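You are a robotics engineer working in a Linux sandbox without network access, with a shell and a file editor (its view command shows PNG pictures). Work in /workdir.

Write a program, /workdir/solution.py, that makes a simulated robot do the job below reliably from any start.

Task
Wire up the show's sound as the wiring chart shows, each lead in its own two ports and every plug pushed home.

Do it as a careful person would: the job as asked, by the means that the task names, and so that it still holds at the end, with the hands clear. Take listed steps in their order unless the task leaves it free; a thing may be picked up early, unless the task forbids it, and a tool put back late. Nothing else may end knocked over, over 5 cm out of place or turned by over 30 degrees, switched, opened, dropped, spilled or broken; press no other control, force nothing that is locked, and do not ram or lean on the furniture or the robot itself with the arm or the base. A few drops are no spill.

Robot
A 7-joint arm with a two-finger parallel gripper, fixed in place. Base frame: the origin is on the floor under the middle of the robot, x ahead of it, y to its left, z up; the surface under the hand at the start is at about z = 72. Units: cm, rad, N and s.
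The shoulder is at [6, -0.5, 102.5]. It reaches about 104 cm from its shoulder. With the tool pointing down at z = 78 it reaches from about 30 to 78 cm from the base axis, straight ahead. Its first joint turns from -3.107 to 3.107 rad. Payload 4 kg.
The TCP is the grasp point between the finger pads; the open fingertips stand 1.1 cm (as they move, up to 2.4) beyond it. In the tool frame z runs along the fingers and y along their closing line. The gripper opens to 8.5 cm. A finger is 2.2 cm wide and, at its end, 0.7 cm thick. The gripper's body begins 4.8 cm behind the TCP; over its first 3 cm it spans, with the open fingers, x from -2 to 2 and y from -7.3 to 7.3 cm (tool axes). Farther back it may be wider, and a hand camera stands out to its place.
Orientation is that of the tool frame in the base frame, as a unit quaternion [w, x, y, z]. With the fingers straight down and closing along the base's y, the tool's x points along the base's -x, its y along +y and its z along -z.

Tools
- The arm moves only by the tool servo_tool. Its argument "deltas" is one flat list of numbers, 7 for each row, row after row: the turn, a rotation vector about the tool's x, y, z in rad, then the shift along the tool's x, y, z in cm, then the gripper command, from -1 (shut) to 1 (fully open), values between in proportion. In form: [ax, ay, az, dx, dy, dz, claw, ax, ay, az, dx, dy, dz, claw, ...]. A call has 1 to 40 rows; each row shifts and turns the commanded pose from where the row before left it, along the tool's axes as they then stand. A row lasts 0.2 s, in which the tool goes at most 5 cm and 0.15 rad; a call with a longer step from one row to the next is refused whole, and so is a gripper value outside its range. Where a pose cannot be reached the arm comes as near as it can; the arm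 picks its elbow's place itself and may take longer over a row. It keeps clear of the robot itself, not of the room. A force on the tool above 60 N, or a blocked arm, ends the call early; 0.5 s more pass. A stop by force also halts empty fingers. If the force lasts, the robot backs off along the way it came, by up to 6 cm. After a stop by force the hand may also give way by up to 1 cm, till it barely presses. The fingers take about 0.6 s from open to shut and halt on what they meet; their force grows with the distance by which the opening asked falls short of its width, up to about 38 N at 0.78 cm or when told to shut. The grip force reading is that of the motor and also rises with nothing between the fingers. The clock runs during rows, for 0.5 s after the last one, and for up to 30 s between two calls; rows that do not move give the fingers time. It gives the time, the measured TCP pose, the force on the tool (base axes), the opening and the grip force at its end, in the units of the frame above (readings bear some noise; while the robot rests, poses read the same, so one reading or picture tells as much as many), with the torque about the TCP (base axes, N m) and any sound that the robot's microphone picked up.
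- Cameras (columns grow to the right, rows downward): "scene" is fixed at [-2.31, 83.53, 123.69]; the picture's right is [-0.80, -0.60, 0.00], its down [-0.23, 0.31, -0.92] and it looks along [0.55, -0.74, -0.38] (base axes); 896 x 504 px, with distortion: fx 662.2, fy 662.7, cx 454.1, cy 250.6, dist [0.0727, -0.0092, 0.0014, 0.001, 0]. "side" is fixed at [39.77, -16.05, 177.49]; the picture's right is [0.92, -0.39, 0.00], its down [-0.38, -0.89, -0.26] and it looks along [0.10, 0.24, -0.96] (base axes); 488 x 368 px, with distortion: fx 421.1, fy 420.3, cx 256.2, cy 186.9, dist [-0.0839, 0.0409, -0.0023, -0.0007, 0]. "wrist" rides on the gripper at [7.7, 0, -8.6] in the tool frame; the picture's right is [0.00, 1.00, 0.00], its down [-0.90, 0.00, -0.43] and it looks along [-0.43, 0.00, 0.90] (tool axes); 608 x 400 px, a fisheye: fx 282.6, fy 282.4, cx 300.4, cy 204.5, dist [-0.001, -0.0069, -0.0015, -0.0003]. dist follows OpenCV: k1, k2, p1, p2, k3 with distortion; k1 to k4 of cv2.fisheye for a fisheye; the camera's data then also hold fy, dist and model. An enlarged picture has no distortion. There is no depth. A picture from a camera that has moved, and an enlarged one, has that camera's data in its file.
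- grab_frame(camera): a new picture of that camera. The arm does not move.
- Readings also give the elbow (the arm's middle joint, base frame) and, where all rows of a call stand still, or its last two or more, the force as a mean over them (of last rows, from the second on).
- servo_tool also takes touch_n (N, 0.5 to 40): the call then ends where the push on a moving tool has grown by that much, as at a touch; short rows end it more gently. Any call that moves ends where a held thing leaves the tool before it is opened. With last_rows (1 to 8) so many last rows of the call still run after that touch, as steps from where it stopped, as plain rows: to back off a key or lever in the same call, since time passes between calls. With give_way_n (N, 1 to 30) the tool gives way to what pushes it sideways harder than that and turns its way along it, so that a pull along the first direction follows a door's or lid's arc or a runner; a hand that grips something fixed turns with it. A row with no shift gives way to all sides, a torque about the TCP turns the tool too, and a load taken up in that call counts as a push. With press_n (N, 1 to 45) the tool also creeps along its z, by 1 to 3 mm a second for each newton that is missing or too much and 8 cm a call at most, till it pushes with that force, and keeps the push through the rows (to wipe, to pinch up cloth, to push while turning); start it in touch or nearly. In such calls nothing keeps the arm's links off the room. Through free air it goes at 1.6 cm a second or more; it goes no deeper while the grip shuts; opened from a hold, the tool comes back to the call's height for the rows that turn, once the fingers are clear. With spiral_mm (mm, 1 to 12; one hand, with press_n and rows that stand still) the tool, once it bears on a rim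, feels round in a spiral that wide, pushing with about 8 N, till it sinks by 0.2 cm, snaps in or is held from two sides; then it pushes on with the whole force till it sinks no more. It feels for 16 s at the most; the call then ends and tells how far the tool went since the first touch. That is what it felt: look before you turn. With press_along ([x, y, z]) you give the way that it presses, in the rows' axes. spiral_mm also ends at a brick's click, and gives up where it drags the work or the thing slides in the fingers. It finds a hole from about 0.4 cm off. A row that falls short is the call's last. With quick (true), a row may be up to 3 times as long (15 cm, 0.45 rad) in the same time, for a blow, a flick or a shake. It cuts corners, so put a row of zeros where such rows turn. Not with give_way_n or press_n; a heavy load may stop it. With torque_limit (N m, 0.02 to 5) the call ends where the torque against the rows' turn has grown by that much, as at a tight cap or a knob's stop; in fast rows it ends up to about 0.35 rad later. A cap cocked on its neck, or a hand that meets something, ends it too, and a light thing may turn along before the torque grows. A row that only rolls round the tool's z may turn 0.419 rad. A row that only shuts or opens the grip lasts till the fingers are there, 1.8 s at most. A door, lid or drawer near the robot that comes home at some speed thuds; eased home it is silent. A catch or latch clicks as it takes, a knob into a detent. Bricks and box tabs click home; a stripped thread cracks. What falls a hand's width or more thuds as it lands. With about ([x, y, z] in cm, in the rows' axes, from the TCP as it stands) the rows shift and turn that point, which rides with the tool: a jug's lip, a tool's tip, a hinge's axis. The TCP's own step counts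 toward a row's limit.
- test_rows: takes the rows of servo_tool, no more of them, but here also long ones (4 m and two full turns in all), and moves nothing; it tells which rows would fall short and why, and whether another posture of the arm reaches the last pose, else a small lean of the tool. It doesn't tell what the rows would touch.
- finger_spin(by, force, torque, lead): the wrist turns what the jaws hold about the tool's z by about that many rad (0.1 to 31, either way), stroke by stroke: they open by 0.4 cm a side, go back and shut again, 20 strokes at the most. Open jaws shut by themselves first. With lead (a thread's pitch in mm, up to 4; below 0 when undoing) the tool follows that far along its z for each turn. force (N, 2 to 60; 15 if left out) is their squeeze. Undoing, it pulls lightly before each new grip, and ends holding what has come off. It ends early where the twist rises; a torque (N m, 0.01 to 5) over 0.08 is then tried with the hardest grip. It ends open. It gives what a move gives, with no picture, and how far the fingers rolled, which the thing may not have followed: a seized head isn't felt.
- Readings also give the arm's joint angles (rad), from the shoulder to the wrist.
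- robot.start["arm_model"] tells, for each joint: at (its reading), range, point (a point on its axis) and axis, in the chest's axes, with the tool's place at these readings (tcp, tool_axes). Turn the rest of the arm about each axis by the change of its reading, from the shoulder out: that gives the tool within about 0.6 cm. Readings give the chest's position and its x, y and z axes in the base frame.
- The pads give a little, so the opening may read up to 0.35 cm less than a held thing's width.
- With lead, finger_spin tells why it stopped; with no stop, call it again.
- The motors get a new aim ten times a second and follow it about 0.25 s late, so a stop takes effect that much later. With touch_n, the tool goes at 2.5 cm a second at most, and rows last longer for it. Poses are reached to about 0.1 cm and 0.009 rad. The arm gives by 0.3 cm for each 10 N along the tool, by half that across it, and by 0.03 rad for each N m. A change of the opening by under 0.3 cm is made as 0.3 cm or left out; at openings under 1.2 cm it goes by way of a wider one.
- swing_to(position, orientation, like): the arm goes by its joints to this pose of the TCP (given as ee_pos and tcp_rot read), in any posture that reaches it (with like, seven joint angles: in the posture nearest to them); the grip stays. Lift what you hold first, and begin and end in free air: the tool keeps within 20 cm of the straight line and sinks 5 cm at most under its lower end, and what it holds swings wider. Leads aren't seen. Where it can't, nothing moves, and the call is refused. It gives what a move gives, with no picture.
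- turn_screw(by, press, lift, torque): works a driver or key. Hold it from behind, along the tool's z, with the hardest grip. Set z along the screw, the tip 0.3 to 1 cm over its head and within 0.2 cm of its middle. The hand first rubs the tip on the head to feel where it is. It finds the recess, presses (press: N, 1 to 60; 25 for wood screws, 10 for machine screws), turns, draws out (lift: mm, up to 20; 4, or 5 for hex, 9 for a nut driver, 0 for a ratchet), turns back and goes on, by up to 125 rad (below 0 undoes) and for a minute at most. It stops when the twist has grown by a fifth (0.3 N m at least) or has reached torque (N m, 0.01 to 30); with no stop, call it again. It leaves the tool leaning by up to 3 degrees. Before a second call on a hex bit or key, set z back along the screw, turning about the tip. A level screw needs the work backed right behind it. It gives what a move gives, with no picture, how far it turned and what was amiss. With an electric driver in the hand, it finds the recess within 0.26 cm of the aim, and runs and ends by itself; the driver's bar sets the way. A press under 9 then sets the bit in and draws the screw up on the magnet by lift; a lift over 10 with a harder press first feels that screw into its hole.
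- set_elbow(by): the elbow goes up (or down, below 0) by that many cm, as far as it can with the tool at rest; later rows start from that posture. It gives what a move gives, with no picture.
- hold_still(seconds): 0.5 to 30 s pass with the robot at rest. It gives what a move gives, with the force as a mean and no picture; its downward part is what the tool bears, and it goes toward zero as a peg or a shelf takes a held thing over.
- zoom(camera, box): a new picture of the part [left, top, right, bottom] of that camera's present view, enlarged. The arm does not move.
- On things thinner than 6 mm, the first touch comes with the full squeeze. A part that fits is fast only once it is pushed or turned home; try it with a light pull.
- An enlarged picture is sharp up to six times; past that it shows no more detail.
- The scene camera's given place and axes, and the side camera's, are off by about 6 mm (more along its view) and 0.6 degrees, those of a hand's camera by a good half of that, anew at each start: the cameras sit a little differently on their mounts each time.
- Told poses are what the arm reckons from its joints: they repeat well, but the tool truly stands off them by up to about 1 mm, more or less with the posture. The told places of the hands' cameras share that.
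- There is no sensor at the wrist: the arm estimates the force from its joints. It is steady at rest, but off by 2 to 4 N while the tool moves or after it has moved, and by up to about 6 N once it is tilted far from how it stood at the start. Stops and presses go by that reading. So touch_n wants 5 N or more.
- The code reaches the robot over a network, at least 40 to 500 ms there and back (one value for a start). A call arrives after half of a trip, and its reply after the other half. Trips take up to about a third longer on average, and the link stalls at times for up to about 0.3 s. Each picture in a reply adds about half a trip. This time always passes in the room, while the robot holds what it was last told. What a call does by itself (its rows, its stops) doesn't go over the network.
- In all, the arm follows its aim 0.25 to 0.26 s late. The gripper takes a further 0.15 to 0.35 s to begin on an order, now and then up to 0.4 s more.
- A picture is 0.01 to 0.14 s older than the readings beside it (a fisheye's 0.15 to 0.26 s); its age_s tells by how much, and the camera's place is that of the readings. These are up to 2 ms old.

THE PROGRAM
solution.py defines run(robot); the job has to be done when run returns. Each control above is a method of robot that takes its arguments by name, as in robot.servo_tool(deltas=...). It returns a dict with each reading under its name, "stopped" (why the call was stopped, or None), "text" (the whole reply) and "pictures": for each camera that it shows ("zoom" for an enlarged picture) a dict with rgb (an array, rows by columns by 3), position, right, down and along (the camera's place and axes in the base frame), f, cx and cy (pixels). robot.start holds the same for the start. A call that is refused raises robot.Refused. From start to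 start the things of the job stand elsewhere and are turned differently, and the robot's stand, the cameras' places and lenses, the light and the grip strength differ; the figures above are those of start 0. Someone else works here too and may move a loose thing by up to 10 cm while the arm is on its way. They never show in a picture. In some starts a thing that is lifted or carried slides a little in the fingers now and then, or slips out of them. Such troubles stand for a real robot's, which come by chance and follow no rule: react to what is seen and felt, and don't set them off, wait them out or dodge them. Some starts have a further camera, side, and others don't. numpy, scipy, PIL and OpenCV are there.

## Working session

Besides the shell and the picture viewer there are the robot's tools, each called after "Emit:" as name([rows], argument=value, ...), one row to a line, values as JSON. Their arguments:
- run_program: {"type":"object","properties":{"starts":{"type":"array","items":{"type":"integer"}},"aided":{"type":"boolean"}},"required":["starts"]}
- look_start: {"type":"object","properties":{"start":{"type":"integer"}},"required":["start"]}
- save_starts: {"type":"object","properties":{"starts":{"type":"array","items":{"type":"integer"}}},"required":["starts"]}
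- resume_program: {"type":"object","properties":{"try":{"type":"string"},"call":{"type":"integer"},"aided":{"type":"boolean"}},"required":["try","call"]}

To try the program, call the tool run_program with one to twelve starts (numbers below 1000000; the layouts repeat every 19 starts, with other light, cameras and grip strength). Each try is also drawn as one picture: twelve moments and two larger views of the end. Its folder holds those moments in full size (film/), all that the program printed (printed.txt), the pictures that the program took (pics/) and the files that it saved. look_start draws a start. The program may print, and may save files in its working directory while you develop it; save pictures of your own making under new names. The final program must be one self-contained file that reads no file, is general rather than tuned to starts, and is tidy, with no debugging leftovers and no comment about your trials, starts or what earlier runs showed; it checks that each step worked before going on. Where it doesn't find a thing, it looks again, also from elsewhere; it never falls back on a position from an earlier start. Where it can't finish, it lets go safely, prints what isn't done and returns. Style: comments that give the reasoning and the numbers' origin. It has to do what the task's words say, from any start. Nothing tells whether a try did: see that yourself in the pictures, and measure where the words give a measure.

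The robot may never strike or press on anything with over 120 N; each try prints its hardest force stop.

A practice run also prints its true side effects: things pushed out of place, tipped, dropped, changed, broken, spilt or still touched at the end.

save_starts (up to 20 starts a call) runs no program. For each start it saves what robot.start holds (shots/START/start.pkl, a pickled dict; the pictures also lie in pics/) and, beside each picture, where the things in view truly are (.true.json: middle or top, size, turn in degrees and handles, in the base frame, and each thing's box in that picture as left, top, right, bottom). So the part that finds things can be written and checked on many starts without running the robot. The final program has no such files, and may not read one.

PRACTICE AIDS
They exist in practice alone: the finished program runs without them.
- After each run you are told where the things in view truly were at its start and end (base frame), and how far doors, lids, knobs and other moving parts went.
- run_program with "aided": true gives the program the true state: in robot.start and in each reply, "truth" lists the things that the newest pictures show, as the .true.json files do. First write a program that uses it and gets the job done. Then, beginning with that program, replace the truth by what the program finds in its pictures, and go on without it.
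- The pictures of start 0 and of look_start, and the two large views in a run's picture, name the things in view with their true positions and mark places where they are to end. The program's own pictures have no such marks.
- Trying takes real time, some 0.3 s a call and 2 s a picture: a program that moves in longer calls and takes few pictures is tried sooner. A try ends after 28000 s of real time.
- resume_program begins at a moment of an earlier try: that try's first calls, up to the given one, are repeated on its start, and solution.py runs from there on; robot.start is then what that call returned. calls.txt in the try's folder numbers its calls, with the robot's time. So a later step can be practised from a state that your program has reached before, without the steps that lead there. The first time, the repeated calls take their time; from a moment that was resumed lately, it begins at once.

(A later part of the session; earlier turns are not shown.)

View /workdir/dev/chk/o1.png

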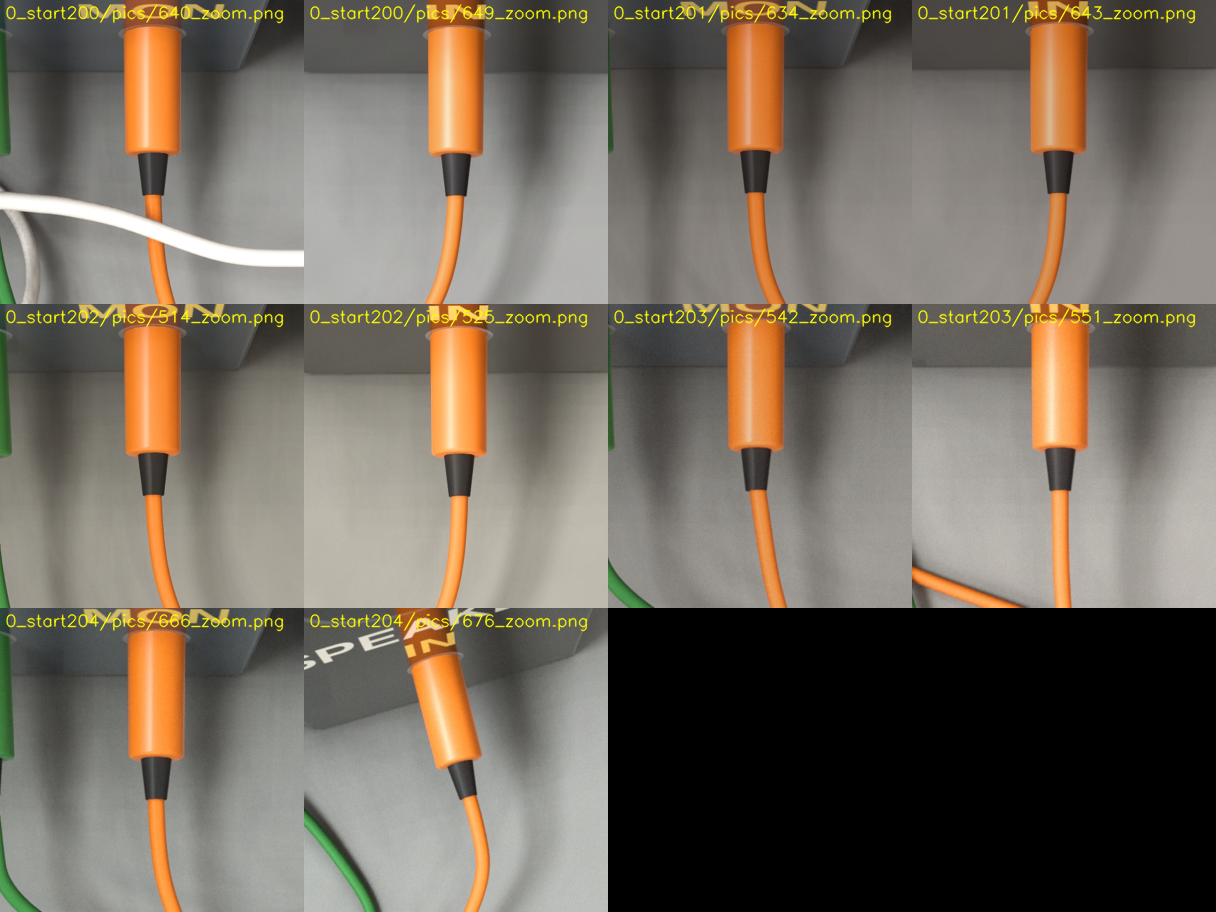

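View /workdir/dev/chk/o2.png

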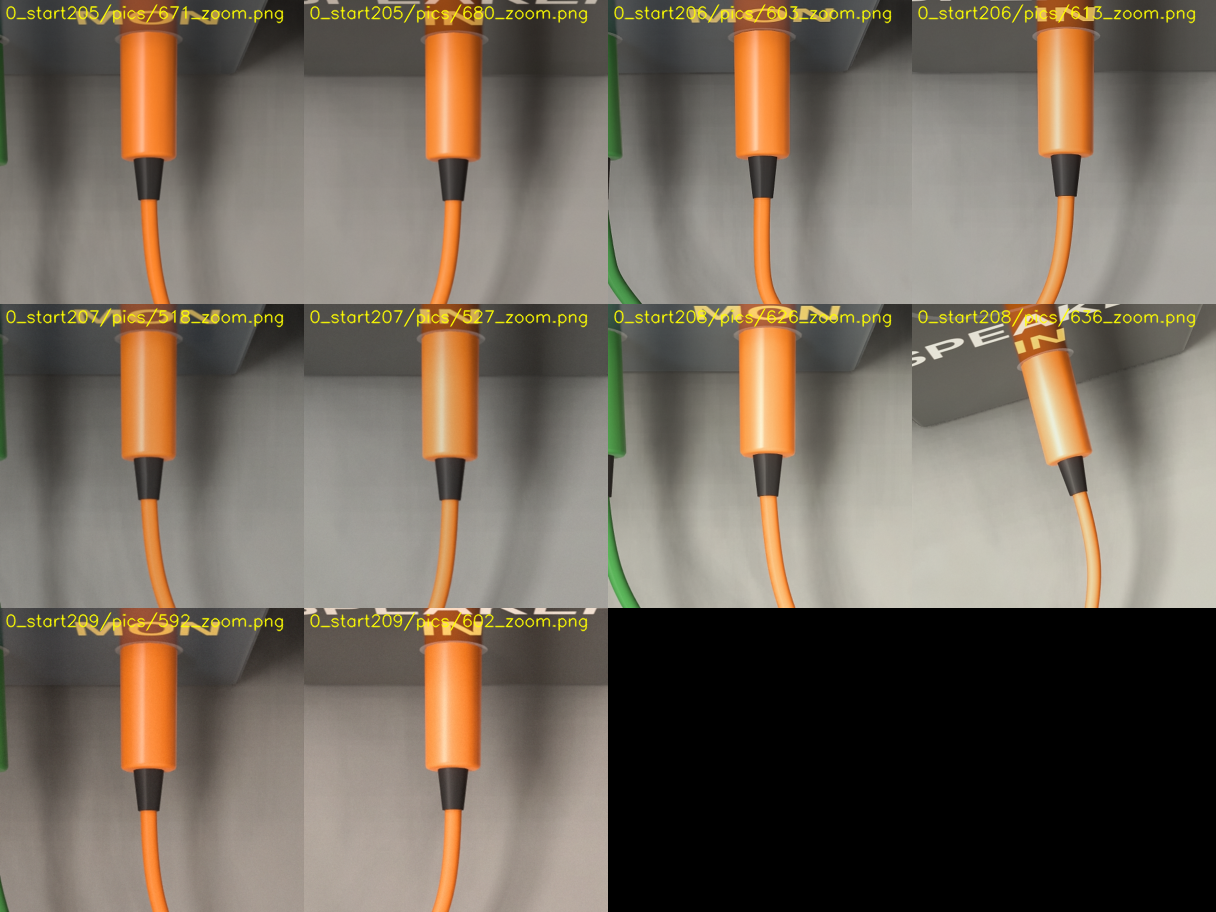

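Emit:
run_program(starts=[210,211,212,213,214,215,216,217,218], aided=false)

```text
start 210: the program ran to its end; ended at 868 s after 557 calls; force stops 0; side effects: none; picture: runs/041_start210/film.png
truly, at the start (base frame, cm): red lead middle [45.2, 68.8, 72.5]; red plug middle [37.6, 55.4, 72.6], turned -108.0 degrees; red plug middle [39.4, 55.7, 72.6], turned -140.0 degrees; blue lead middle [28.6, 58.6, 72.2]; blue plug middle [34.4, 44.7, 72.6], turned -150.0 degrees; blue plug middle [37.7, 46.6, 72.6], turned -150.0 degrees; yellow lead middle [42.7, 60.3, 72.3]; yellow plug middle [47.4, 45.9, 72.6], turned 30.0 degrees; yellow plug middle [50.7, 47.4, 72.6], turned 179.0 degrees; white lead middle [34.5, 18.8, 72.3]; white plug middle [29.9, 34.0, 72.7], turned 173.0 degrees; white plug middle [33.6, 34.6, 72.7], turned 16.0 degrees; green lead middle [45.7, 12.6, 72.4]; green plug middle [48.5, 28.4, 72.7], turned 172.0 degrees; green plug middle [51.9, 26.8, 72.7], turned 166.0 degrees; orange lead middle [44.0, 19.0, 72.3]
truly, at the end (base frame, cm): red lead middle [41.4, 61.0, 74.5]; red plug middle [52.3, 75.5, 76.0], turned -90.0 degrees; red plug middle [52.3, 46.9, 76.0], turned 91.0 degrees; blue lead middle [39.9, 55.0, 73.9]; blue plug middle [52.3, 67.5, 76.0], turned -90.0 degrees; blue plug middle [52.3, 42.5, 76.0], turned -94.0 degrees; yellow lead middle [39.4, 53.2, 73.6]; yellow plug middle [52.3, 59.5, 76.0], turned -91.0 degrees; yellow plug middle [52.3, 51.3, 76.0], turned -91.0 degrees; white lead middle [39.0, 27.8, 73.8]; white plug middle [53.1, 19.2, 76.0], turned 88.0 degrees; white plug middle [53.1, 36.5, 76.0], turned -54.0 degrees; green lead middle [43.9, 18.1, 73.8]; green plug middle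 [53.1, 14.4, 76.0], turned 89.0 degrees; green plug middle [53.1, 32.1, 76.0], turned -78.0 degrees; orange lead middle [44.0, 13.8, 74.1]
All six leads are plugged in as the chart shows.

start 211: the program ran to its end; ended at 945 s after 529 calls; force stops 0; side effects: none; picture: runs/041_start211/film.png
truly, at the start (base frame, cm): red lead middle [63.2, -41.0, 72.3]; red plug middle [48.5, -37.2, 72.6], turned 45.0 degrees; red plug middle [48.1, -41.0, 72.6], turned 64.0 degrees; blue lead middle [58.8, -28.2, 72.3]; blue plug middle [43.7, -29.6, 72.6], turned 100.0 degrees; blue plug middle [44.5, -33.3, 72.6], turned 101.0 degrees; yellow lead middle [65.9, -50.4, 72.3]; yellow plug middle [51.8, -46.4, 72.6], turned -105.0 degrees; yellow plug middle [50.6, -49.9, 72.6], turned 59.0 degrees; white lead middle [12.5, -25.8, 71.4]; white plug middle [28.1, -29.0, 72.7], turned -111.0 degrees; white plug middle [26.7, -32.6, 72.7], turned -111.0 degrees; green lead middle [24.3, -50.5, 72.3]; green plug middle [38.5, -47.4, 72.7], turned 110.0 degrees; green plug middle [40.2, -50.8, 72.7], turned -60.0 degrees; orange lead middle [10.3, -46.0, 72.3]
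truly, at the end (base frame, cm): red lead middle [61.4, -41.1, 74.2]; red plug middle [75.5, -52.2, 76.0], turned 180.0 degrees; red plug middle [46.9, -52.3, 76.0], turned 178.0 degrees; blue lead middle [55.1, -40.3, 74.0]; blue plug middle [67.5, -52.3, 76.0], turned 180.0 degrees; blue plug middle [42.5, -52.3, 76.0], turned 4.0 degrees; yellow lead middle [59.7, -39.6, 73.4]; yellow plug middle [59.5, -52.3, 76.0], turned 18.0 degrees; yellow plug middle [51.3, -52.3, 76.0], turned 174.0 degrees; white lead middle [27.5, -39.2, 73.6]; white plug middle [19.2, -53.1, 76.0], turned -180.0 degrees; white plug middle [36.5, -53.1, 76.0], turned -180.0 degrees; green lead middle [20.4, -41.0, 74.0]; green plug middle [14.4, -53.1, 76.0], turned 0.0 degrees; green plug middle [32.1, -53.1, 76.0], turned -176.0 degrees; orange lead middle [16.1, -39.8, 74.2]
All six leads are plugged in as the chart shows.

start 212: the program ran to its end; ended at 753 s after 541 calls; force stops 1, the hardest at 265 N; side effects: none; picture: runs/041_start212/film.png
truly, at the start (base frame, cm): red lead middle [65.5, -29.2, 72.4]; red plug middle [50.5, -26.7, 72.6], turned 96.0 degrees; red plug middle [51.2, -31.9, 72.6], turned -80.0 degrees; blue lead middle [60.5, -27.1, 72.4]; blue plug middle [46.9, -20.3, 72.6], turned -116.0 degrees; blue plug middle [46.1, -23.8, 72.6], turned -110.0 degrees; yellow lead middle [67.8, -40.9, 72.3]; yellow plug middle [53.6, -37.8, 72.6], turned -104.0 degrees; yellow plug middle [52.4, -41.4, 72.6], turned 61.0 degrees; white lead middle [7.0, -19.9, 72.4]; white plug middle [23.3, -19.6, 72.7], turned -164.0 degrees; white plug middle [22.2, -23.0, 72.7], turned 113.0 degrees; green lead middle [18.3, -38.1, 72.3];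 green plug middle [34.2, -37.9, 72.7], turned 67.0 degrees; green plug middle [33.8, -41.7, 72.7], turned -90.0 degrees; orange lead middle [17.3, -20.8, 72.3]
truly, at the end (base frame, cm): red lead middle [61.0, -31.4, 74.6]; red plug middle [46.9, -42.3, 76.0], turned -1.0 degrees; red plug middle [75.5, -42.3, 76.0], turned -1.0 degrees; blue lead middle [55.1, -30.3, 74.2]; blue plug middle [67.5, -42.3, 76.0], turned 2.0 degrees; blue plug middle [42.5, -42.3, 76.0], turned 43.0 degrees; yellow lead middle [56.8, -28.4, 73.5]; yellow plug middle [59.5, -42.3, 76.0], turned 9.0 degrees; yellow plug middle [51.3, -42.3, 76.0], turned 174.0 degrees; white lead middle [24.6, -30.6, 74.9]; white plug middle [19.2, -43.1, 76.0], turned -179.0 degrees; white plug middle [36.5, -43.1, 76.0], turned -169.0 degrees; green lead middle [26.4, -35.8, 74.9]; green plug middle [14.4, -43.1, 76.0], turned -179.0 degrees; green plug middle [32.1, -43.1, 76.0], turned -174.0 degrees; orange lead middle [17.1, -30.8, 74.3]
All six leads are plugged in as the chart shows.

start 213: the program ran to its end; ended at 2099 s after 1313 calls; force stops 0; side effects: none; picture: runs/041_start213/film.png
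truly, at the start (base frame, cm): red lead middle [53.0, -37.8, 72.4]; red plug middle [38.8, -34.0, 72.6], turned -51.0 degrees; red plug middle [37.9, -37.7, 72.6], turned 72.0 degrees; blue lead middle [60.3, -21.2, 72.3]; blue plug middle [45.5, -24.4, 72.6], turned 101.0 degrees; blue plug middle [46.8, -28.0, 72.6], turned 63.0 degrees; yellow lead middle [66.2, -32.8, 72.3]; yellow plug middle [51.2, -34.9, 72.6], turned -74.0 degrees; yellow plug middle [52.2, -38.5, 72.6], turned 62.0 degrees; white lead middle [19.3, -24.0, 72.3]; white plug middle [34.2, -20.0, 72.7], turned 99.0 degrees; white plug middle [35.3, -23.6, 72.7], turned -69.0 degrees; green lead middle [10.7, -38.4, 72.4]; green plug middle [26.6, -38.5, 72.7], turned 91.0 degrees; green plug middle [26.0, -41.9, 72.7], turned 84.0 degrees; orange lead middle [7.1, -35.9, 72.7]
truly, at the end (base frame, cm): red lead middle [65.5, -38.2, 74.2]; red plug middle [75.5, -42.3, 76.0], turned 180.0 degrees; red plug middle [46.9, -42.3, 76.0], turned 0.0 degrees; blue lead middle [55.1, -30.4, 73.8]; blue plug middle [67.5, -42.3, 76.0], turned 179.0 degrees; blue plug middle [42.5, -42.3, 76.0], turned 144.0 degrees; yellow lead middle [54.8, -27.5, 73.9]; yellow plug middle [51.3, -42.3, 76.0], turned 179.0 degrees; yellow plug middle [59.5, -42.3, 76.0], turned 31.0 degrees; white lead middle [27.2, -29.3, 73.8]; white plug middle [19.2, -43.1, 76.0], turned -178.0 degrees; white plug middle [36.5, -43.1, 76.0], turned -12.0 degrees; green lead middle [23.0, -29.3, 73.8]; green plug middle [14.4, -43.1, 76.0], turned -1.0 degrees; green plug middle [32.1, -43.1, 76.0], turned -174.0 degrees; orange lead middle [-0.3, -21.7, 67.0]
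Not done: no orange plug is in MIXER MON.
The last thing to go wrong was that the arm was stopped over the table.

start 214: the program ran to its end; ended at 611 s after 460 calls; force stops 0; side effects: none; picture: runs/041_start214/film.png
truly, at the start (base frame, cm): red lead middle [20.7, 48.4, 72.3]; red plug middle [32.6, 38.2, 72.6], turned 56.0 degrees; red plug middle [33.4, 41.5, 72.6], turned 66.0 degrees; blue lead middle [28.1, 38.2, 72.3]; blue plug middle [37.3, 30.4, 72.6], turned -174.0 degrees; blue plug middle [41.0, 31.3, 72.6], turned 177.0 degrees; yellow lead middle [34.9, 46.6, 72.3]; yellow plug middle [45.3, 35.9, 72.6], turned 71.0 degrees; yellow plug middle [47.7, 38.3, 72.6], turned -136.0 degrees; white lead middle [47.2, 7.4, 72.3]; white plug middle [36.3, 19.0, 72.7], turned -158.0 degrees; white plug middle [39.3, 21.2, 72.7], turned 43.0 degrees; green lead middle [65.1, 20.3, 72.3]; green plug middle [52.0, 28.5, 72.7], turned -127.0 degrees; green plug middle [53.8, 31.8, 72.7], turned 64.0 degrees; orange lead middle [61.8, 11.4, 72.3]
truly, at the end (base frame, cm): red lead middle [26.9, 42.8, 74.1]; red plug middle [46.2, 41.9, 76.0], turned 135.0 degrees; red plug middle [26.0, 62.1, 76.0], turned 143.0 degrees; blue lead middle [32.0, 39.4, 73.9]; blue plug middle [31.7, 56.4, 76.0], turned -60.0 degrees; blue plug middle [49.3, 38.8, 76.0], turned -173.0 degrees; yellow lead middle [32.6, 38.0, 73.7]; yellow plug middle [37.3, 50.8, 76.0], turned 140.0 degrees; yellow plug middle [43.1, 45.0, 76.0], turned -47.0 degrees; white lead middle [51.1, 18.3, 73.7]; white plug middle [66.4, 22.9, 76.0], turned 131.0 degrees; white plug middle [54.2, 35.1, 76.0], turned 134.0 degrees; green lead middle [53.3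, 16.2, 74.0]; green plug middle [69.8, 19.5, 76.0], turned 134.0 degrees; green plug middle [57.3, 32.0, 76.0], turned -40.0 degrees; orange lead middle [59.5, 11.3, 74.2]
All six leads are plugged in as the chart shows.

start 215: the program ran to its end; ended at 915 s after 528 calls; force stops 0; side effects: none; picture: runs/041_start215/film.png
truly, at the start (base frame, cm): red lead middle [58.6, -34.6, 72.3]; red plug middle [43.6, -35.4, 72.6], turned -81.0 degrees; red plug middle [44.1, -39.2, 72.6], turned -81.0 degrees; blue lead middle [73.5, -24.2, 72.3]; blue plug middle [59.1, -19.4, 72.6], turned 69.0 degrees; blue plug middle [58.4, -23.1, 72.6], turned 31.0 degrees; yellow lead middle [70.7, -34.0, 72.3]; yellow plug middle [55.6, -35.3, 72.6], turned -70.0 degrees; yellow plug middle [56.4, -39.0, 72.6], turned 65.0 degrees; white lead middle [11.8, -30.7, 72.5]; white plug middle [24.6, -21.3, 72.7], turned -67.0 degrees; white plug middle [27.1, -25.5, 72.7], turned -62.0 degrees; green lead middle [13.5, -38.6, 72.3]; green plug middle [29.3, -36.8, 72.7], turned 63.0 degrees; green plug middle [29.3, -40.5, 72.7], turned -78.0 degrees; orange lead middle [23.0, -29.4, 72.3]
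truly, at the end (base frame, cm): red lead middle [66.1, -31.3, 74.0]; red plug middle [80.5, -42.3, 76.0], turned 180.0 degrees; red plug middle [51.9, -42.3, 76.0], turned 1.0 degrees; blue lead middle [60.2, -30.3, 73.8]; blue plug middle [72.5, -42.3, 76.0], turned 179.0 degrees; blue plug middle [47.5, -42.3, 76.0], turned 1.0 degrees; yellow lead middle [59.9, -28.0, 73.8]; yellow plug middle [64.5, -42.3, 76.0], turned 176.0 degrees; yellow plug middle [56.3, -42.3, 76.0], turned 2.0 degrees; white lead middle [31.8, -28.1, 73.6]; white plug middle [41.5, -43.1, 76.0], turned -176.0 degrees; white plug middle [24.2, -43.1, 76.0], turned -177.0 degrees; green lead middle [28.2, -29.4, 73.7]; green plug middle [19.4, -43.1, 76.0], turned -3.0 degrees; green plug middle [37.1, -43.1, 76.0], turned -2.0 degrees; orange lead middle [20.7, -30.1, 74.2]
All six leads are plugged in as the chart shows.

start 216: the program ran to its end; ended at 978 s after 631 calls; force stops 0; side effects: none; picture: runs/041_start216/film.png
truly, at the start (base frame, cm): red lead middle [64.3, -28.2, 72.3]; red plug middle [49.1, -28.2, 72.6], turned -38.0 degrees; red plug middle [49.6, -32.0, 72.6], turned 75.0 degrees; blue lead middle [77.1, -16.4, 71.8]; blue plug middle [62.8, -21.2, 72.6], turned 117.0 degrees; blue plug middle [64.5, -24.6, 72.6], turned 117.0 degrees; yellow lead middle [71.9, -34.4, 72.3]; yellow plug middle [56.8, -36.1, 72.6], turned -68.0 degrees; yellow plug middle [57.7, -39.8, 72.6], turned 69.0 degrees; white lead middle [21.7, -21.5, 72.5]; white plug middle [37.4, -18.2, 72.7], turned -82.0 degrees; white plug middle [37.4, -21.7, 72.7], turned -85.0 degrees; green lead middle [15.1, -41.1, 72.3]; green plug middle [29.9, -37.8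, 72.7], turned 102.0 degrees; green plug middle [31.2, -41.4, 72.7], turned -66.0 degrees; orange lead middle [24.9, -25.0, 72.4]
truly, at the end (base frame, cm): red lead middle [65.7, -30.9, 73.9]; red plug middle [80.5, -42.3, 76.0], turned -180.0 degrees; red plug middle [51.9, -42.3, 76.0], turned -180.0 degrees; blue lead middle [61.0, -31.5, 73.8]; blue plug middle [72.5, -42.3, 76.0], turned 180.0 degrees; blue plug middle [47.5, -42.3, 76.0], turned 177.0 degrees; yellow lead middle [52.8, -33.2, 74.4]; yellow plug middle [64.5, -42.3, 76.0], turned 110.0 degrees; yellow plug middle [56.3, -42.3, 76.0], turned 32.0 degrees; white lead middle [29.4, -29.8, 74.4]; white plug middle [41.5, -43.1, 76.0], turned -3.0 degrees; white plug middle [24.2, -43.1, 76.0], turned -171.0 degrees; green lead middle [28.2, -31.7, 73.6]; green plug middle [19.4, -43.1, 76.0], turned -178.0 degrees; green plug middle [37.1, -43.1, 76.0], turned -165.0 degrees; orange lead middle [21.9, -30.6, 74.1]
All six leads are plugged in as the chart shows.

start 217: the program ran to its end; ended at 956 s after 602 calls; force stops 0; side effects: none; picture: runs/041_start217/film.png
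truly, at the start (base frame, cm): red lead middle [44.0, 62.0, 72.4]; red plug middle [38.7, 47.4, 72.6], turned -162.0 degrees; red plug middle [43.8, 47.1, 72.6], turned -87.0 degrees; blue lead middle [28.0, 60.9, 72.2]; blue plug middle [31.1, 46.0, 72.6], turned -161.0 degrees; blue plug middle [34.7, 47.3, 72.6], turned -161.0 degrees; yellow lead middle [42.5, 49.4, 72.3]; yellow plug middle [48.2, 35.3, 72.6], turned 33.0 degrees; yellow plug middle [51.4, 37.2, 72.6], turned 50.0 degrees; white lead middle [28.5, 12.7, 72.3]; white plug middle [30.4, 28.4, 72.7], turned 102.0 degrees; white plug middle [33.7, 27.7, 72.7], turned -8.0 degrees; green lead middle [45.5, -1.2, 72.3]; green plug middle [46.4, 14.7, 72.7], turned 145.0 degrees; green plug middle [50.1, 14.1, 72.7], turned 1.0 degrees; orange lead middle [36.7, 10.8, 72.3]
truly, at the end (base frame, cm): red lead middle [41.1, 51.0, 74.3]; red plug middle [52.3, 65.5, 76.0], turned -92.0 degrees; red plug middle [52.3, 36.9, 76.0], turned 93.0 degrees; blue lead middle [40.1, 45.5, 74.0]; blue plug middle [52.3, 57.5, 76.0], turned -91.0 degrees; blue plug middle [52.3, 32.5, 76.0], turned 91.0 degrees; yellow lead middle [38.1, 44.5, 73.8]; yellow plug middle [52.3, 49.5, 76.0], turned 141.0 degrees; yellow plug middle [52.3, 41.3, 76.0], turned 130.0 degrees; white lead middle [39.1, 17.5, 73.7]; white plug middle [53.1, 9.2, 76.0], turned -85.0 degrees; white plug middle [53.1, 26.5, 76.0], turned 89.0 degrees; green lead middle [39.1, 13.6, 73.7]; green plug middle [53.1, 4.4, 76.0], turned 56.0 degrees; green plug middle [53.1, 22.1, 76.0], turned 88.0 degrees; orange lead middle [40.0, 5.7, 74.1]
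All six leads are plugged in as the chart shows.

start 218: the program ran to its end; ended at 753 s after 535 calls; force stops 0; side effects: none; picture: runs/041_start218/film.png
truly, at the start (base frame, cm): red lead middle [53.9, 41.6, 72.3]; red plug middle [48.5, 27.4, 72.6], turned 114.0 degrees; red plug middle [52.2, 26.5, 72.6], turned 145.0 degrees; blue lead middle [45.8, 46.2, 72.3]; blue plug middle [39.8, 32.4, 72.6], turned 155.0 degrees; blue plug middle [43.4, 31.3, 72.6], turned 117.0 degrees; yellow lead middle [60.8, 41.2, 72.3]; yellow plug middle [56.8, 27.4, 72.6], turned -20.0 degrees; yellow plug middle [60.2, 25.9, 72.6], turned 145.0 degrees; white lead middle [38.1, 0.8, 72.3]; white plug middle [38.5, 16.7, 72.7], turned 1.0 degrees; white plug middle [42.2, 16.2, 72.7], turned -2.0 degrees; green lead middle [59.4, 0.2, 72.5]; green plug middle [57.8, 16.2, 72.7], turned -176.0 degrees; green plug middle [62.4, 15.7, 72.7], turned 177.0 degrees; orange lead middle [56.7, -3.0, 72.4]
truly, at the end (base frame, cm): red lead middle [51.0, 41.0, 74.4]; red plug middle [62.3, 55.5, 76.0], turned -90.0 degrees; red plug middle [62.3, 26.9, 76.0], turned -90.0 degrees; blue lead middle [50.0, 35.6, 73.9]; blue plug middle [62.3, 47.5, 76.0], turned -115.0 degrees; blue plug middle [62.3, 22.5, 76.0], turned 90.0 degrees; yellow lead middle [48.0, 35.8, 73.9]; yellow plug middle [62.3, 39.5, 76.0], turned 93.0 degrees; yellow plug middle [62.3, 31.3, 76.0], turned -92.0 degrees; white lead middle [49.0, 7.8, 73.8]; white plug middle [63.1, -0.8, 76.0], turned -62.0 degrees; white plug middle [63.1, 16.5, 76.0], turned 99.0 degrees; green lead middle [50.0, 2.1, 73.8]; green plug middle [63.1, -5.6, 76.0], turned 89.0 degrees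; green plug middle [63.1, 12.1, 76.0], turned -83.0 degrees; orange lead middle [57.5, -9.1, 73.8]
All six leads are plugged in as the chart shows.
```

```bash
cd /workdir; grep -n -i "stop\|force" runs/041_start212/calls.txt | head -40; head -5 runs/041_start212/calls.txt; ls dev dev/src; cat dev/build.sh
```

```text
1 1.9 s test_rows
2 9.0 s servo_tool
3 9.1 s zoom
4 9.3 s test_rows
5 11.7 s servo_tool
dev:
base.py
build.sh
ch1.py
chk
closes.py
debug.py
ed1.py
ed2.py
ed3.py
ed4.py
final_v1.py
fit1.py
fit2.py
fit3.py
fit4.py
fit5.py
hands.pkl
handview.py
lay.py
lg.py
m1.png
m2.png
m3.png
mkhands.py
mont.py
off1.py
off2.py
off3.py
off4.py
off5.py
off6.py
off7.py
off8.py
pick.py
pr.sh
rect.py
rehome.sh
replay.py
resume.sh
rings.py
rough.pkl
rough.py
sc1.py
seat1.py
seats.py
show.py
show.sh
sol.py
src
src_v1
src_v2
src_v3
src_v4
src_v5
src_v6
src_v7
src_v8
src_v9
strip.py
strips.py
sum.sh
t0.py
t1.py
t2.py
t3.py
t4.py
t5.py
t6.py
t7.py
t8.py
t9.py
tidy.py
zs.py

dev/src:
a_core.py
b_survey.py
c_chart.py
d_leads.py
e_plan.py
f_measure.py
g_work.py
#!/bin/bash
# build.sh [test-file]  -> solution.py with harness ; build.sh final -> clean
cd /workdir
if [ "$1" = final ]; then cat dev/src/*.py | grep -vE '^\s*(say|note)\(|global FIT' > solution.py; else cat dev/src/*.py $@ dev/debug.py > solution.py; fi
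cat dev/src/*.py > dev/sol.py
python3 -m py_compile solution.py && wc -l solution.py
```

```bash
cd /workdir; sed -n 140,620p solution.py
```

```text
            xy = xy / r * t * np.polyval(np.r_[k[::-1], 1], t * t)
        else:
            xy = xy / np.maximum(depth, 1e-3)
            if model == "radial":       # the tangential terms are under a pixel
                r2 = np.minimum((xy * xy).sum(-1, keepdims=True), 2.0)
                xy = xy * np.polyval([k[4], k[1], k[0], 1], r2)
        return xy * self.f + self.centre

    def rays(self, pixels):
        """Unit rays through pixels of an enlarged (so undistorted) picture."""
        xy = (np.asarray(pixels) - self.centre) / self.f
        return unit(xy @ self.axes[:, :2].T + self.axes[:, 2])

    def on_plane(self, pixels, axis, level):
        """Where those rays meet the plane on which that coordinate has that level."""
        rays = self.rays(pixels)
        return self.position + rays * ((level - self.position[axis]) / rays[..., axis, None])

    def sample(self, points):
        """The colours at a 2-D array of points, and which of them lie in the picture."""
        px = self.project(points).astype(np.float32)
        seen = ((px > 0) & (px < np.array(self.rgb.shape[1::-1]) - 1)).all(-1)
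        seen &= unit(points - self.position) @ self.axes[:, 2] > 0.5
        colours = cv2.remap(self.rgb, px[..., 0], px[..., 1], cv2.INTER_LINEAR,
                            borderMode=cv2.BORDER_REPLICATE)
        return colours.astype(np.float32), seen


# ------------------------------------------------------------------------------ the arm

class Arm:
    """The robot's controls, with poses in a frame of our choice."""

    def __init__(self, robot):
        self.robot = robot
        self.reply = start = robot.start
        self.frame = Frame()
        self.mount = np.zeros(6)
        self.opening = FULL_OPEN
        model = start["arm_model"]
        joints = np.array(model["point"]) @ np.array(start["chest axes"]) + start["chest position"]
        self.shoulder = joints[1]
        self.upper_arm = np.linalg.norm(joints[3] - joints[1])
        self.forearm = np.linalg.norm(joints[5] - joints[3])
        self.wrist_to_tip = np.linalg.norm(joints[5] - start["ee_pos"]) + TIP
        # With the elbow up, the yaw is the sum of the first and the last joint.  Counting
        # it on from there, without wrapping, keeps every turn inside that joint's range.
        self.aim = np.zeros(6)
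        self.aim[3] = self.azimuth(self.frame.from_base(start["ee_pos"])) + start["joint angles"][6]
        self.aim = self.measured()
        self.lens = View(start["pictures"]["wrist"], self.frame)
        axes = tool_axes(self.aim)
        self.told_camera = ((self.lens.position - self.aim[:3]) @ axes, axes.T @ self.lens.axes)

    def measured(self):
        w, x, y, z = self.reply["tcp_rot"]
        axes = self.frame.axes.T @ Rotation.from_quat([x, y, z, w]).as_matrix()
        tip = self.frame.from_base(self.reply["ee_pos"]) + TIP * axes[:, 2]
        return pose_from(tip, axes, self.aim[3])

    def force(self):
        return np.array(self.reply.get("mean force", self.reply["wrist_force"])) @ self.frame.axes

    def use_frame(self, frame):
        self.aim[:3] = frame.from_base(self.frame.to_base(self.aim[:3]))
        self.aim[3] += self.frame.yaw - frame.yaw
        self.frame = frame

    def camera_in_tool(self):
        """The hand camera's place (from the fingertips) and axes, in the tool's axes."""
        place, axes = self.told_camera
        turn = Rotation.from_rotvec(self.mount[:3]).as_matrix()
        return place + axes @ self.mount[3:], axes @ turn

    # Reach.

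    def azimuth(self, points):
        """The heading from the shoulder to the points; it doesn't jump anywhere in front."""
        d = self.frame.to_base(points) - self.shoulder
        return np.arctan2(d[..., 1], d[..., 0]) - self.frame.yaw

    def unwound(self, poses):
        """The same poses, with yaws that put the last joint inside its range."""
        poses = np.array(poses, float)
        azimuth = self.azimuth(poses[..., :3] - self.wrist_to_tip * tool_axes(poses)[..., 2])
        poses[..., 3] = azimuth + wrap(poses[..., 3] - azimuth)
        return poses

    def strain(self, poses):
        """How hard poses are on the arm, elbow up: 0 is easy, from 1 on they are shunned.

        Joint 4 lets the wrist be 24.4 to 73.5 cm from the shoulder, joint 6 bends 2.04 rad
        and joint 7 turns 3.05 rad.  Near those ends the arm swings its elbow far out.
        """
        axes = tool_axes(poses)
        wrist = poses[..., :3] - self.wrist_to_tip * axes[..., 2]
        line = wrist - self.frame.from_base(self.shoulder)
        span = np.linalg.norm(line, axis=-1)
        corner = (self.forearm ** 2 + span ** 2 - self.upper_arm ** 2) / (2 * self.forearm * span)
        slope = np.arcsin(line[..., 2] / span) - np.arccos(np.clip(corner, -1, 1))
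        azimuth = self.azimuth(wrist)
        forearm = heading(azimuth) * np.cos(slope)[..., None]
        forearm[..., 2] = np.sin(slope)
        bend = np.arccos(np.clip((forearm * axes[..., 2]).sum(-1), -1, 1))
        twist = np.abs(wrap(poses[..., 3] - azimuth))
        over_base = np.linalg.norm(line[..., :2], axis=-1)
        return np.max([(32 - span) / 6.5, (span - 66) / 6, (bend - 1.6) / 0.3, (twist - 2.0) / 0.95,
                       (22 - over_base) / 10, np.zeros_like(span)], axis=0)

    # Moving.

    def call(self, name, **arguments):
        self.reply = getattr(self.robot, name)(**arguments)
        return self.reply

    def rows(self, poses, step, turn=0.14):
        """Rows from the present aim through the poses, each with the pose it ends at.

        The turns stay just under the task's limits: 0.15 rad, or 0.419 for a plain roll.
        """
        rows, last = [], self.aim
        for goal in poses:
            start, change = last, goal - last
            angle = np.linalg.norm(change[3:])
            plain_roll = not np.any(np.abs(np.r_[start[4:], goal[4:], change[:3]]) > 1e-6)
            count = max((np.linalg.norm(change[:3]) + TIP * np.linalg.norm(change[4:])) / step,
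                        angle * (1 + abs(np.sin(goal[5]))) ** 0.5 / (0.4 if plain_roll else turn))
            for share in np.linspace(0, 1, int(count) + 2)[1:]:
                pose = start + share * change
                a, b = tool_axes(last), tool_axes(pose)
                shift = (pose[:3] - TIP * b[:, 2] - last[:3] + TIP * a[:, 2]) @ a
                rows.append((np.r_[Rotation.from_matrix(a.T @ b).as_rotvec(), shift], pose))
                last = pose
        return rows

    def deltas(self, steps):
        claw = 2 * self.opening / FULL_OPEN - 1
        return [float(v) for step in steps for v in (*step, claw)]

    def can(self, *poses):
        """Whether the arm, from its present posture, can follow this way."""
        # A long way is tested in coarser steps, as a call takes 40 rows at the most.
        for step, turn in ((4.0, 0.14), (8.0, 0.3), (20.0, 0.7)):
            rows = self.rows(poses, step, turn)
            if len(rows) <= 40:
                break
        try:
            reply = self.robot.test_rows(deltas=self.deltas(r for r, _ in rows))
        except self.robot.Refused:
            return False
        return "fall short" not in reply["text"]

    def move(self, *poses, step=4.0, rest=0, **options):
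        """Go through the poses, step cm to a row, then stand for rest rows.

        Gives False if the arm was stopped or fell short.
        """
        rows = self.rows(poses, step) + [(np.zeros(6), poses[-1])] * rest
        for i in range(0, len(rows), 40):
            part = rows[i:i + 40]
            reply = self.call("servo_tool", deltas=self.deltas(r for r, _ in part), **options)
            self.aim = part[-1][1]
            if reply["stopped"] or "out of reach" in reply["text"]:
                self.aim = self.measured()
                return False
        return True

    def arrive(self, *poses, **options):
        """Move, and come to rest exactly at the last pose, which has to be in free air.

        Rows count from the robot's own aim, and that shifts when the hand bears on
        something.  A miss beyond the task's 0.1 cm and 0.009 rad is such a shift.
        """
        if not self.move(*poses, rest=STILL, **options):
            return False
        miss = np.abs(self.measured() - self.aim)
        if miss[:3].max() < 0.12 and miss[3:].max() < 0.011:
            return True
        self.aim = self.measured()
        return self.move(poses[-1], rest=STILL)

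    def grip(self, opening):
        """Drive the fingers to this opening; gives the opening that they reached."""
        self.opening = opening
        return self.call("servo_tool", deltas=self.deltas([np.zeros(6)]))["opening"]

    def swing(self, pose):
        """Go to the pose by the joints, into the plain posture with the elbow up.

        Close to the robot the wrist may have turned over.  Turning it back takes the hand
        round a cone as wide as the wrist is bent, and a wide one is refused.  It is then done
        high above the chart, with the fingers along the forearm.
        """
        try:
            self.swing_direct(pose)
        except self.robot.Refused:
            azimuth = self.azimuth(pose[:3])
            tip = self.frame.from_base(self.shoulder) + 43 * heading(azimuth)
            straight = np.r_[tip[:2], 42, azimuth, rad(58), 0]
            if self.can(straight):
                self.move(straight)
            self.swing_direct(straight)
            self.swing_direct(pose)

    def swing_direct(self, pose):
        pose = self.unwound(pose)
        axes = self.frame.axes @ tool_axes(pose)
        azimuth = self.azimuth(pose[:3])
        like = [azimuth + self.frame.yaw, 0.4, 0.0, 1.7, 0.0, 1.0, pose[3] - azimuth]
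        self.call("swing_to", position=(self.frame.to_base(pose[:3]) - TIP * axes[:, 2]).tolist(),
                  orientation=np.roll(Rotation.from_matrix(axes).as_quat(), 1).tolist(),
                  like=[float(q) for q in like])
        self.aim = pose
        self.aim = self.measured()

    def is_plain(self):
        """Whether the elbow is about up and the wrist not turned over, as strain assumes."""
        q = self.reply["joint angles"]
        return q[1] > -0.45 and abs(q[2]) < 0.7 and abs(q[4]) < 1.3

    # Looking.

    def pixels_from(self, poses, points):
        """Where the points would lie in the hand camera's picture: poses by points by 2."""
        place, camera_axes = self.camera_in_tool()
        local = (points - poses[:, None, :3]) @ tool_axes(poses)
        return self.lens.pixels((local - place) @ camera_axes)

    def look(self, points):
        """An enlarged picture from the hand camera, just wide enough for the points.

        The picture is a quarter of a second old, so the move before it has to end with
        STILL rows of rest.
        """
        px = self.pixels_from(self.measured()[None], np.asarray(points, float))[0]
        size = np.array(self.lens.rgb.shape[1::-1])
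        low = np.clip(px.min(0), 1, size - 42)
        high = np.clip(px.max(0), low + 40, size - 1)
        reply = self.robot.zoom(camera="wrist", box=np.r_[low, high].tolist())
        return View(reply["pictures"]["zoom"], self.frame, self.mount)


# -------------------------------------------------------------------- finding the ports

def guess_rows(views):
    """Rough frames for the row of boxes from wide pictures, the likeliest first.

    Seen from above, the row is a dark bar, 78 cm long, beside a brighter strip of table
    with thin coloured lines on it.
    """
    ticks = np.arange(-100, 100, 0.5)       # a map of all within reach, 400 cells a side
    x, y = np.meshgrid(ticks + 20, ticks, indexing="ij")
    shades, coloured = [], []
    for view in views:
        rgb, seen = view.sample(np.dstack([x, y, np.full_like(x, PORT_Z)]))
        shades.append((np.log(rgb.mean(2) + 8) * seen, seen))
        rgb, seen = view.sample(np.dstack([x, y, np.full_like(x, 0.3)]))
        tint = (rgb + 10) / (rgb + 10).mean(2, keepdims=True)
        around = cv2.medianBlur(np.clip(tint * 80, 0, 255).astype(np.uint8), 11) / 80
        thin = (np.linalg.norm(tint - around, axis=2) > 0.25) & seen
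        coloured.append(cv2.dilate(thin.astype(np.uint8), np.ones((3, 3))))
    leads = np.sum(coloured, 0) >= 2        # on the table top, two views agree

    def strip(image, depth, length, ahead):
        """For each cell, the mean over a strip that lies so many cm ahead of it."""
        return np.roll(cv2.blur(image, (2 * length, 2 * depth)), -2 * ahead, 0)

    guesses = []
    for yaw in rad(np.arange(-180, 180, 3)):
        turn = cv2.getRotationMatrix2D((200, 200), -np.degrees(yaw), 1)

        def turned(image):
            return cv2.warpAffine(image.astype(np.float32), turn, (400, 400))

        contrast = 0
        for shade, seen in shades:
            shade, seen = turned(shade), turned(seen)
            bar, table = strip(seen, 6, 78, 3), strip(seen, 10, 78, -9)
            step = (strip(shade, 10, 78, -9) / (table + 1e-3)
                    - strip(shade, 6, 78, 3) / (bar + 1e-3))
            contrast = contrast + np.minimum(bar, table) * np.clip(step, -1, 0.9)
        score = np.maximum(contrast, 0) * np.maximum(strip(turned(leads), 24, 76, -13), 0)
        i, j = np.unravel_index(score.argmax(), score.shape)
        column, row = cv2.invertAffineTransform(turn) @ [j, i, 1]
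        # The boxes' shadow makes the bar begin about 3 cm early.
        front = np.array([row / 2 - 80, column / 2 - 100, 0]) + 3 * heading(yaw)
        guesses.append((score[i, j], Frame(front[0], front[1], yaw)))
    frames = []
    for _, frame in sorted(guesses, key=lambda guess: -guess[0]):
        faces_robot = frame.from_base(np.zeros(3))[0] < -30
        if faces_robot and all(abs(wrap(frame.yaw - other.yaw)) > 0.35 for other in frames):
            frames.append(frame)
    return frames[:4]


def ellipse_points(ellipse, scale):
    """48 points round an OpenCV ellipse that is enlarged by scale (one value or 48)."""
    centre, (a, b), angle = ellipse
    t = np.linspace(0, 2 * np.pi, 48, endpoint=False)
    z = (a * np.cos(t) + 1j * b * np.sin(t)) / 2 * scale * np.exp(1j * rad(angle))
    return np.stack([z.real, z.imag], -1) + centre


def find_rings(view):
    """Outlines (48 pixels each) of evenly bright rings with a dark middle on a dark ground."""
    grey = cv2.GaussianBlur(view.rgb.min(2).astype(np.float32), (0, 0), 0.8)

    def shades(ellipse, scales):
        px = np.stack([ellipse_points(ellipse, s) for s in scales])
        return ndimage.map_coordinates(grey, [px[..., 1], px[..., 0]], order=1, mode="nearest")

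    rings = []
    for level in 16 * 1.17 ** np.arange(16):    # the light varies, so try many levels
        contours, _ = cv2.findContours((grey > level).astype(np.uint8), cv2.RETR_LIST,
                                       cv2.CHAIN_APPROX_NONE)
        for contour in contours:
            if not 30 < len(contour) < 900:
                continue
            ellipse = cv2.fitEllipse(contour)
            centre, (a, b), _ = ellipse
            area = np.pi * a * b / 4
            if not (a > 6 and b < 5 * a and abs(cv2.contourArea(contour) / area - 1) < 0.04):
                continue
            if any(np.linalg.norm(ring.mean(0) - centre) < b / 2 for ring in rings):
                continue
            band = shades(ellipse, (0.68, 0.8))
            bright, ground = np.median(band), np.median(shades(ellipse, [1.25]))
            if (bright < 1.3 * ground or shades(ellipse, [0.08]).mean() > 0.75 * bright
                    or band.std() > 0.25 * (bright - ground)):
                continue
            # The outline is where the shade falls most steeply on the way out.
            scales = np.linspace(0.7, 1.3, 25)
            fall = np.maximum(-np.diff(shades(ellipse, scales), axis=0), 0) ** 2
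            edge = ((scales[1:] + scales[:-1]) / 2) @ fall / (fall.sum(0) + 1e-9)
            outline = cv2.fitEllipse(ellipse_points(ellipse, edge).astype(np.float32))
            rings.append(ellipse_points(outline, 1))
    return rings


class Survey:
    """Gathers the rings seen from several places and works out the ports from them."""

    def __init__(self, arm):
        self.arm = arm
        self.sightings = []     # (picture, pixel of a ring's middle)
        self.pattern = np.array(list(PORT_PATTERN.values()))

    def add(self, view):
        for ring in find_rings(view):
            # A port's ring has the right size if it is taken to be at the ports' height;
            # the letters O on the boxes are smaller.
            middle = view.on_plane(ring.mean(0), 2, PORT_Z)
            rays = view.rays(ring)
            angle = np.linalg.norm(rays - rays.mean(0), axis=1).max()
            if abs(angle * np.linalg.norm(middle - view.position) / RING_R - 1) < 0.15:
                self.sightings.append((view.picture, ring.mean(0)))

    def places(self):
        frame, mount = self.arm.frame, self.arm.mount
        return np.array([View(picture, frame, mount).on_plane(px, 2, PORT_Z)
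                         for picture, px in self.sightings]).reshape(-1, 3)

    def match(self):
        """Lay the pattern of ports on the rings, and move the arm's frame onto it.

        A ring counts for a port within 1.5 cm, a third of the ports' least spacing.
        """
        places = plan(self.places())
        best = (0, None)
        for a, b in itertools.combinations(places, 2):
            for p, q in itertools.combinations(self.pattern, 2):
                if p - q < 8 or abs(abs(a - b) - (p - q)) > 0.8:
                    continue
                left, right = (a, b) if a.imag > b.imag else (b, a)
                along = (left - right) / abs(a - b)
                miss = np.abs(places[:, None] - (left + (self.pattern - p) * along))
                score = np.maximum(1 - (miss.min(0) / 1.5) ** 2, 0).sum()
                if score > best[0]:
                    best = (score, miss)
        if best[0] < 4.5:       # three evenly spaced ports occur twice in the row
            return False
        near = best[1].min(1) < 1.5
        along, origin = np.polyfit(self.pattern[best[1].argmin(1)[near]], places[near], 1)
        x, y, _ = self.arm.frame.to_base([origin.real, origin.imag, 0])
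        self.arm.use_frame(Frame(x, y, self.arm.frame.yaw + np.angle(along / 1j)))
        return True

    def named(self):
        """The sightings that lie on a port, with that port's number."""
        miss = np.abs(plan(self.places())[:, None] - 1j * self.pattern)
        return [(*seen, m.argmin()) for seen, m in zip(self.sightings, miss) if m.min() < 1.5]

    def adjust(self):
        """Fit the camera's mount, the row and each port to all sightings together.

        The unknowns are the mount (6), the row's x, slope and height, and each port's y.
        """
        arm, named = self.arm, self.named()
        views = [View(picture, arm.frame) for picture, _, _ in named]
        axes = np.array([view.axes for view in views])
        places = np.array([view.position for view in views])
        rays = np.array([view.rays(px) @ view.axes for view, (_, px, _) in zip(views, named)])
        number = [n for _, _, n in named]

        def ports(v):
            return np.column_stack([v[6] + v[7] * v[9:], v[9:], np.full(12, v[8])])

        def misses(v):
            true_rays = np.einsum("nij,nj->ni", axes, Rotation.from_rotvec(v[:3]).apply(rays))
            return np.cross(true_rays, ports(v)[number] - places - axes @ v[3:6])

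        def residuals(v):
            # Each term is divided by its spread: 1 mm for the arm, and the task's
            # 0.35 degrees and 3.5 mm for the mount.
            return np.r_[misses(v).ravel() / 0.1, v[:3] / rad(0.35), v[3:6] / 0.35,
                         (v[8] - PORT_Z) / 0.05, (v[9:] - self.pattern) / 1.0]

        fit = optimize.least_squares(residuals, np.r_[np.zeros(8), PORT_Z, self.pattern],
                                     loss="soft_l1", f_scale=1.5).x
        found = arm.frame.to_base(ports(fit))
        x, y, _ = arm.frame.to_base([fit[6], 0, 0])
        arm.mount = fit[:6]
        arm.use_frame(Frame(x, y, arm.frame.yaw - np.arctan(fit[7])))
        return dict(zip(PORT_PATTERN, arm.frame.from_base(found)))


def viewing_pose(arm, points, eye, yaw=0.0, tilt=rad(10)):
    """A pose that puts the hand camera near eye and shows the points, clear of the fingers.

    yaw and tilt are wishes; an easy reach and a full view weigh more.
    """
    offsets = grid((0, -4, 4, 8), (0, -6, 6, -14, 14), (0, 3, 7), rad(np.arange(-165, 166, 15)),
                   rad([-15, 0, 10, 20]), rad([-30, -15, 0, 15, 30]))
    poses = offsets + np.r_[eye, yaw, 0, 0]
    poses[:, :3] -= tool_axes(poses) @ arm.camera_in_tool()[0]
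    px = arm.pixels_from(poses, np.asarray(points, float))
    # The fingers begin at row 232 of the picture; its corners are dark.
    outside = np.maximum(np.abs(px - [304, 118]) - [220, 112], 0).sum(-1).max(-1)
    strain = arm.strain(poses)
    cost = (outside / 10 + 4 * strain + 100 * (strain > 0.8)
            + np.linalg.norm(offsets[:, :3], axis=1) / 6 + np.abs(offsets[:, 3])
            + 2 * np.abs(poses[:, 4] - tilt) + 2 * np.abs(poses[:, 5]))
    return arm.unwound(poses[cost.argmin()])


def go_high(arm, pose):
    """Go to a pose well above the boxes, and arrive with the elbow up."""
    if not (arm.can(pose) and arm.move(pose, rest=STILL) and arm.is_plain()):
        arm.swing(pose)
        arm.move(pose, rest=STILL)


def front_patch(y, half_width):
    """The corners of a piece of the box fronts, from the table to above the ports."""
    return grid([0], (y - half_width, y + half_width), (0, 8))


def find_row(arm):
    """Look for the row of ports and set the arm's frame on it; gives the survey so far."""
    views = [View(arm.robot.start["pictures"][name], arm.frame) for name in ("scene", "wrist")]
    # Should no guess be right, look all round at the arm's middle reach.
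    all_round = [Frame(*(55 * heading(yaw))[:2], yaw) for yaw in rad([0, -45, 45, -90, 90])]
    for frame in guess_rows(views) + all_round:
        arm.use_frame(frame)
        survey = Survey(arm)
        for y in (0, -12, 12):
            # High enough to clear the chart, whose top is 32 cm over the table.
            patch, eye = grid((-6, 6), (y - 16, y + 16), [PORT_Z]), np.array([-24, y, 40])
            go_high(arm, viewing_pose(arm, patch, eye, arm.azimuth(eye) + 1.5))
            survey.add(arm.look(patch))
            if survey.match():
                return survey
    raise Trouble("the row of ports was not found")


def find_ports(arm):
    """Each port's place, in the desk frame, on which the arm's frame is set."""
    survey = find_row(arm)
    # Three passes with the hand turned and tilted differently part the mount's errors
    # from the ports' places.  The eye sees the fronts at about 45 degrees.
    stations = [25, 0, -25]
```

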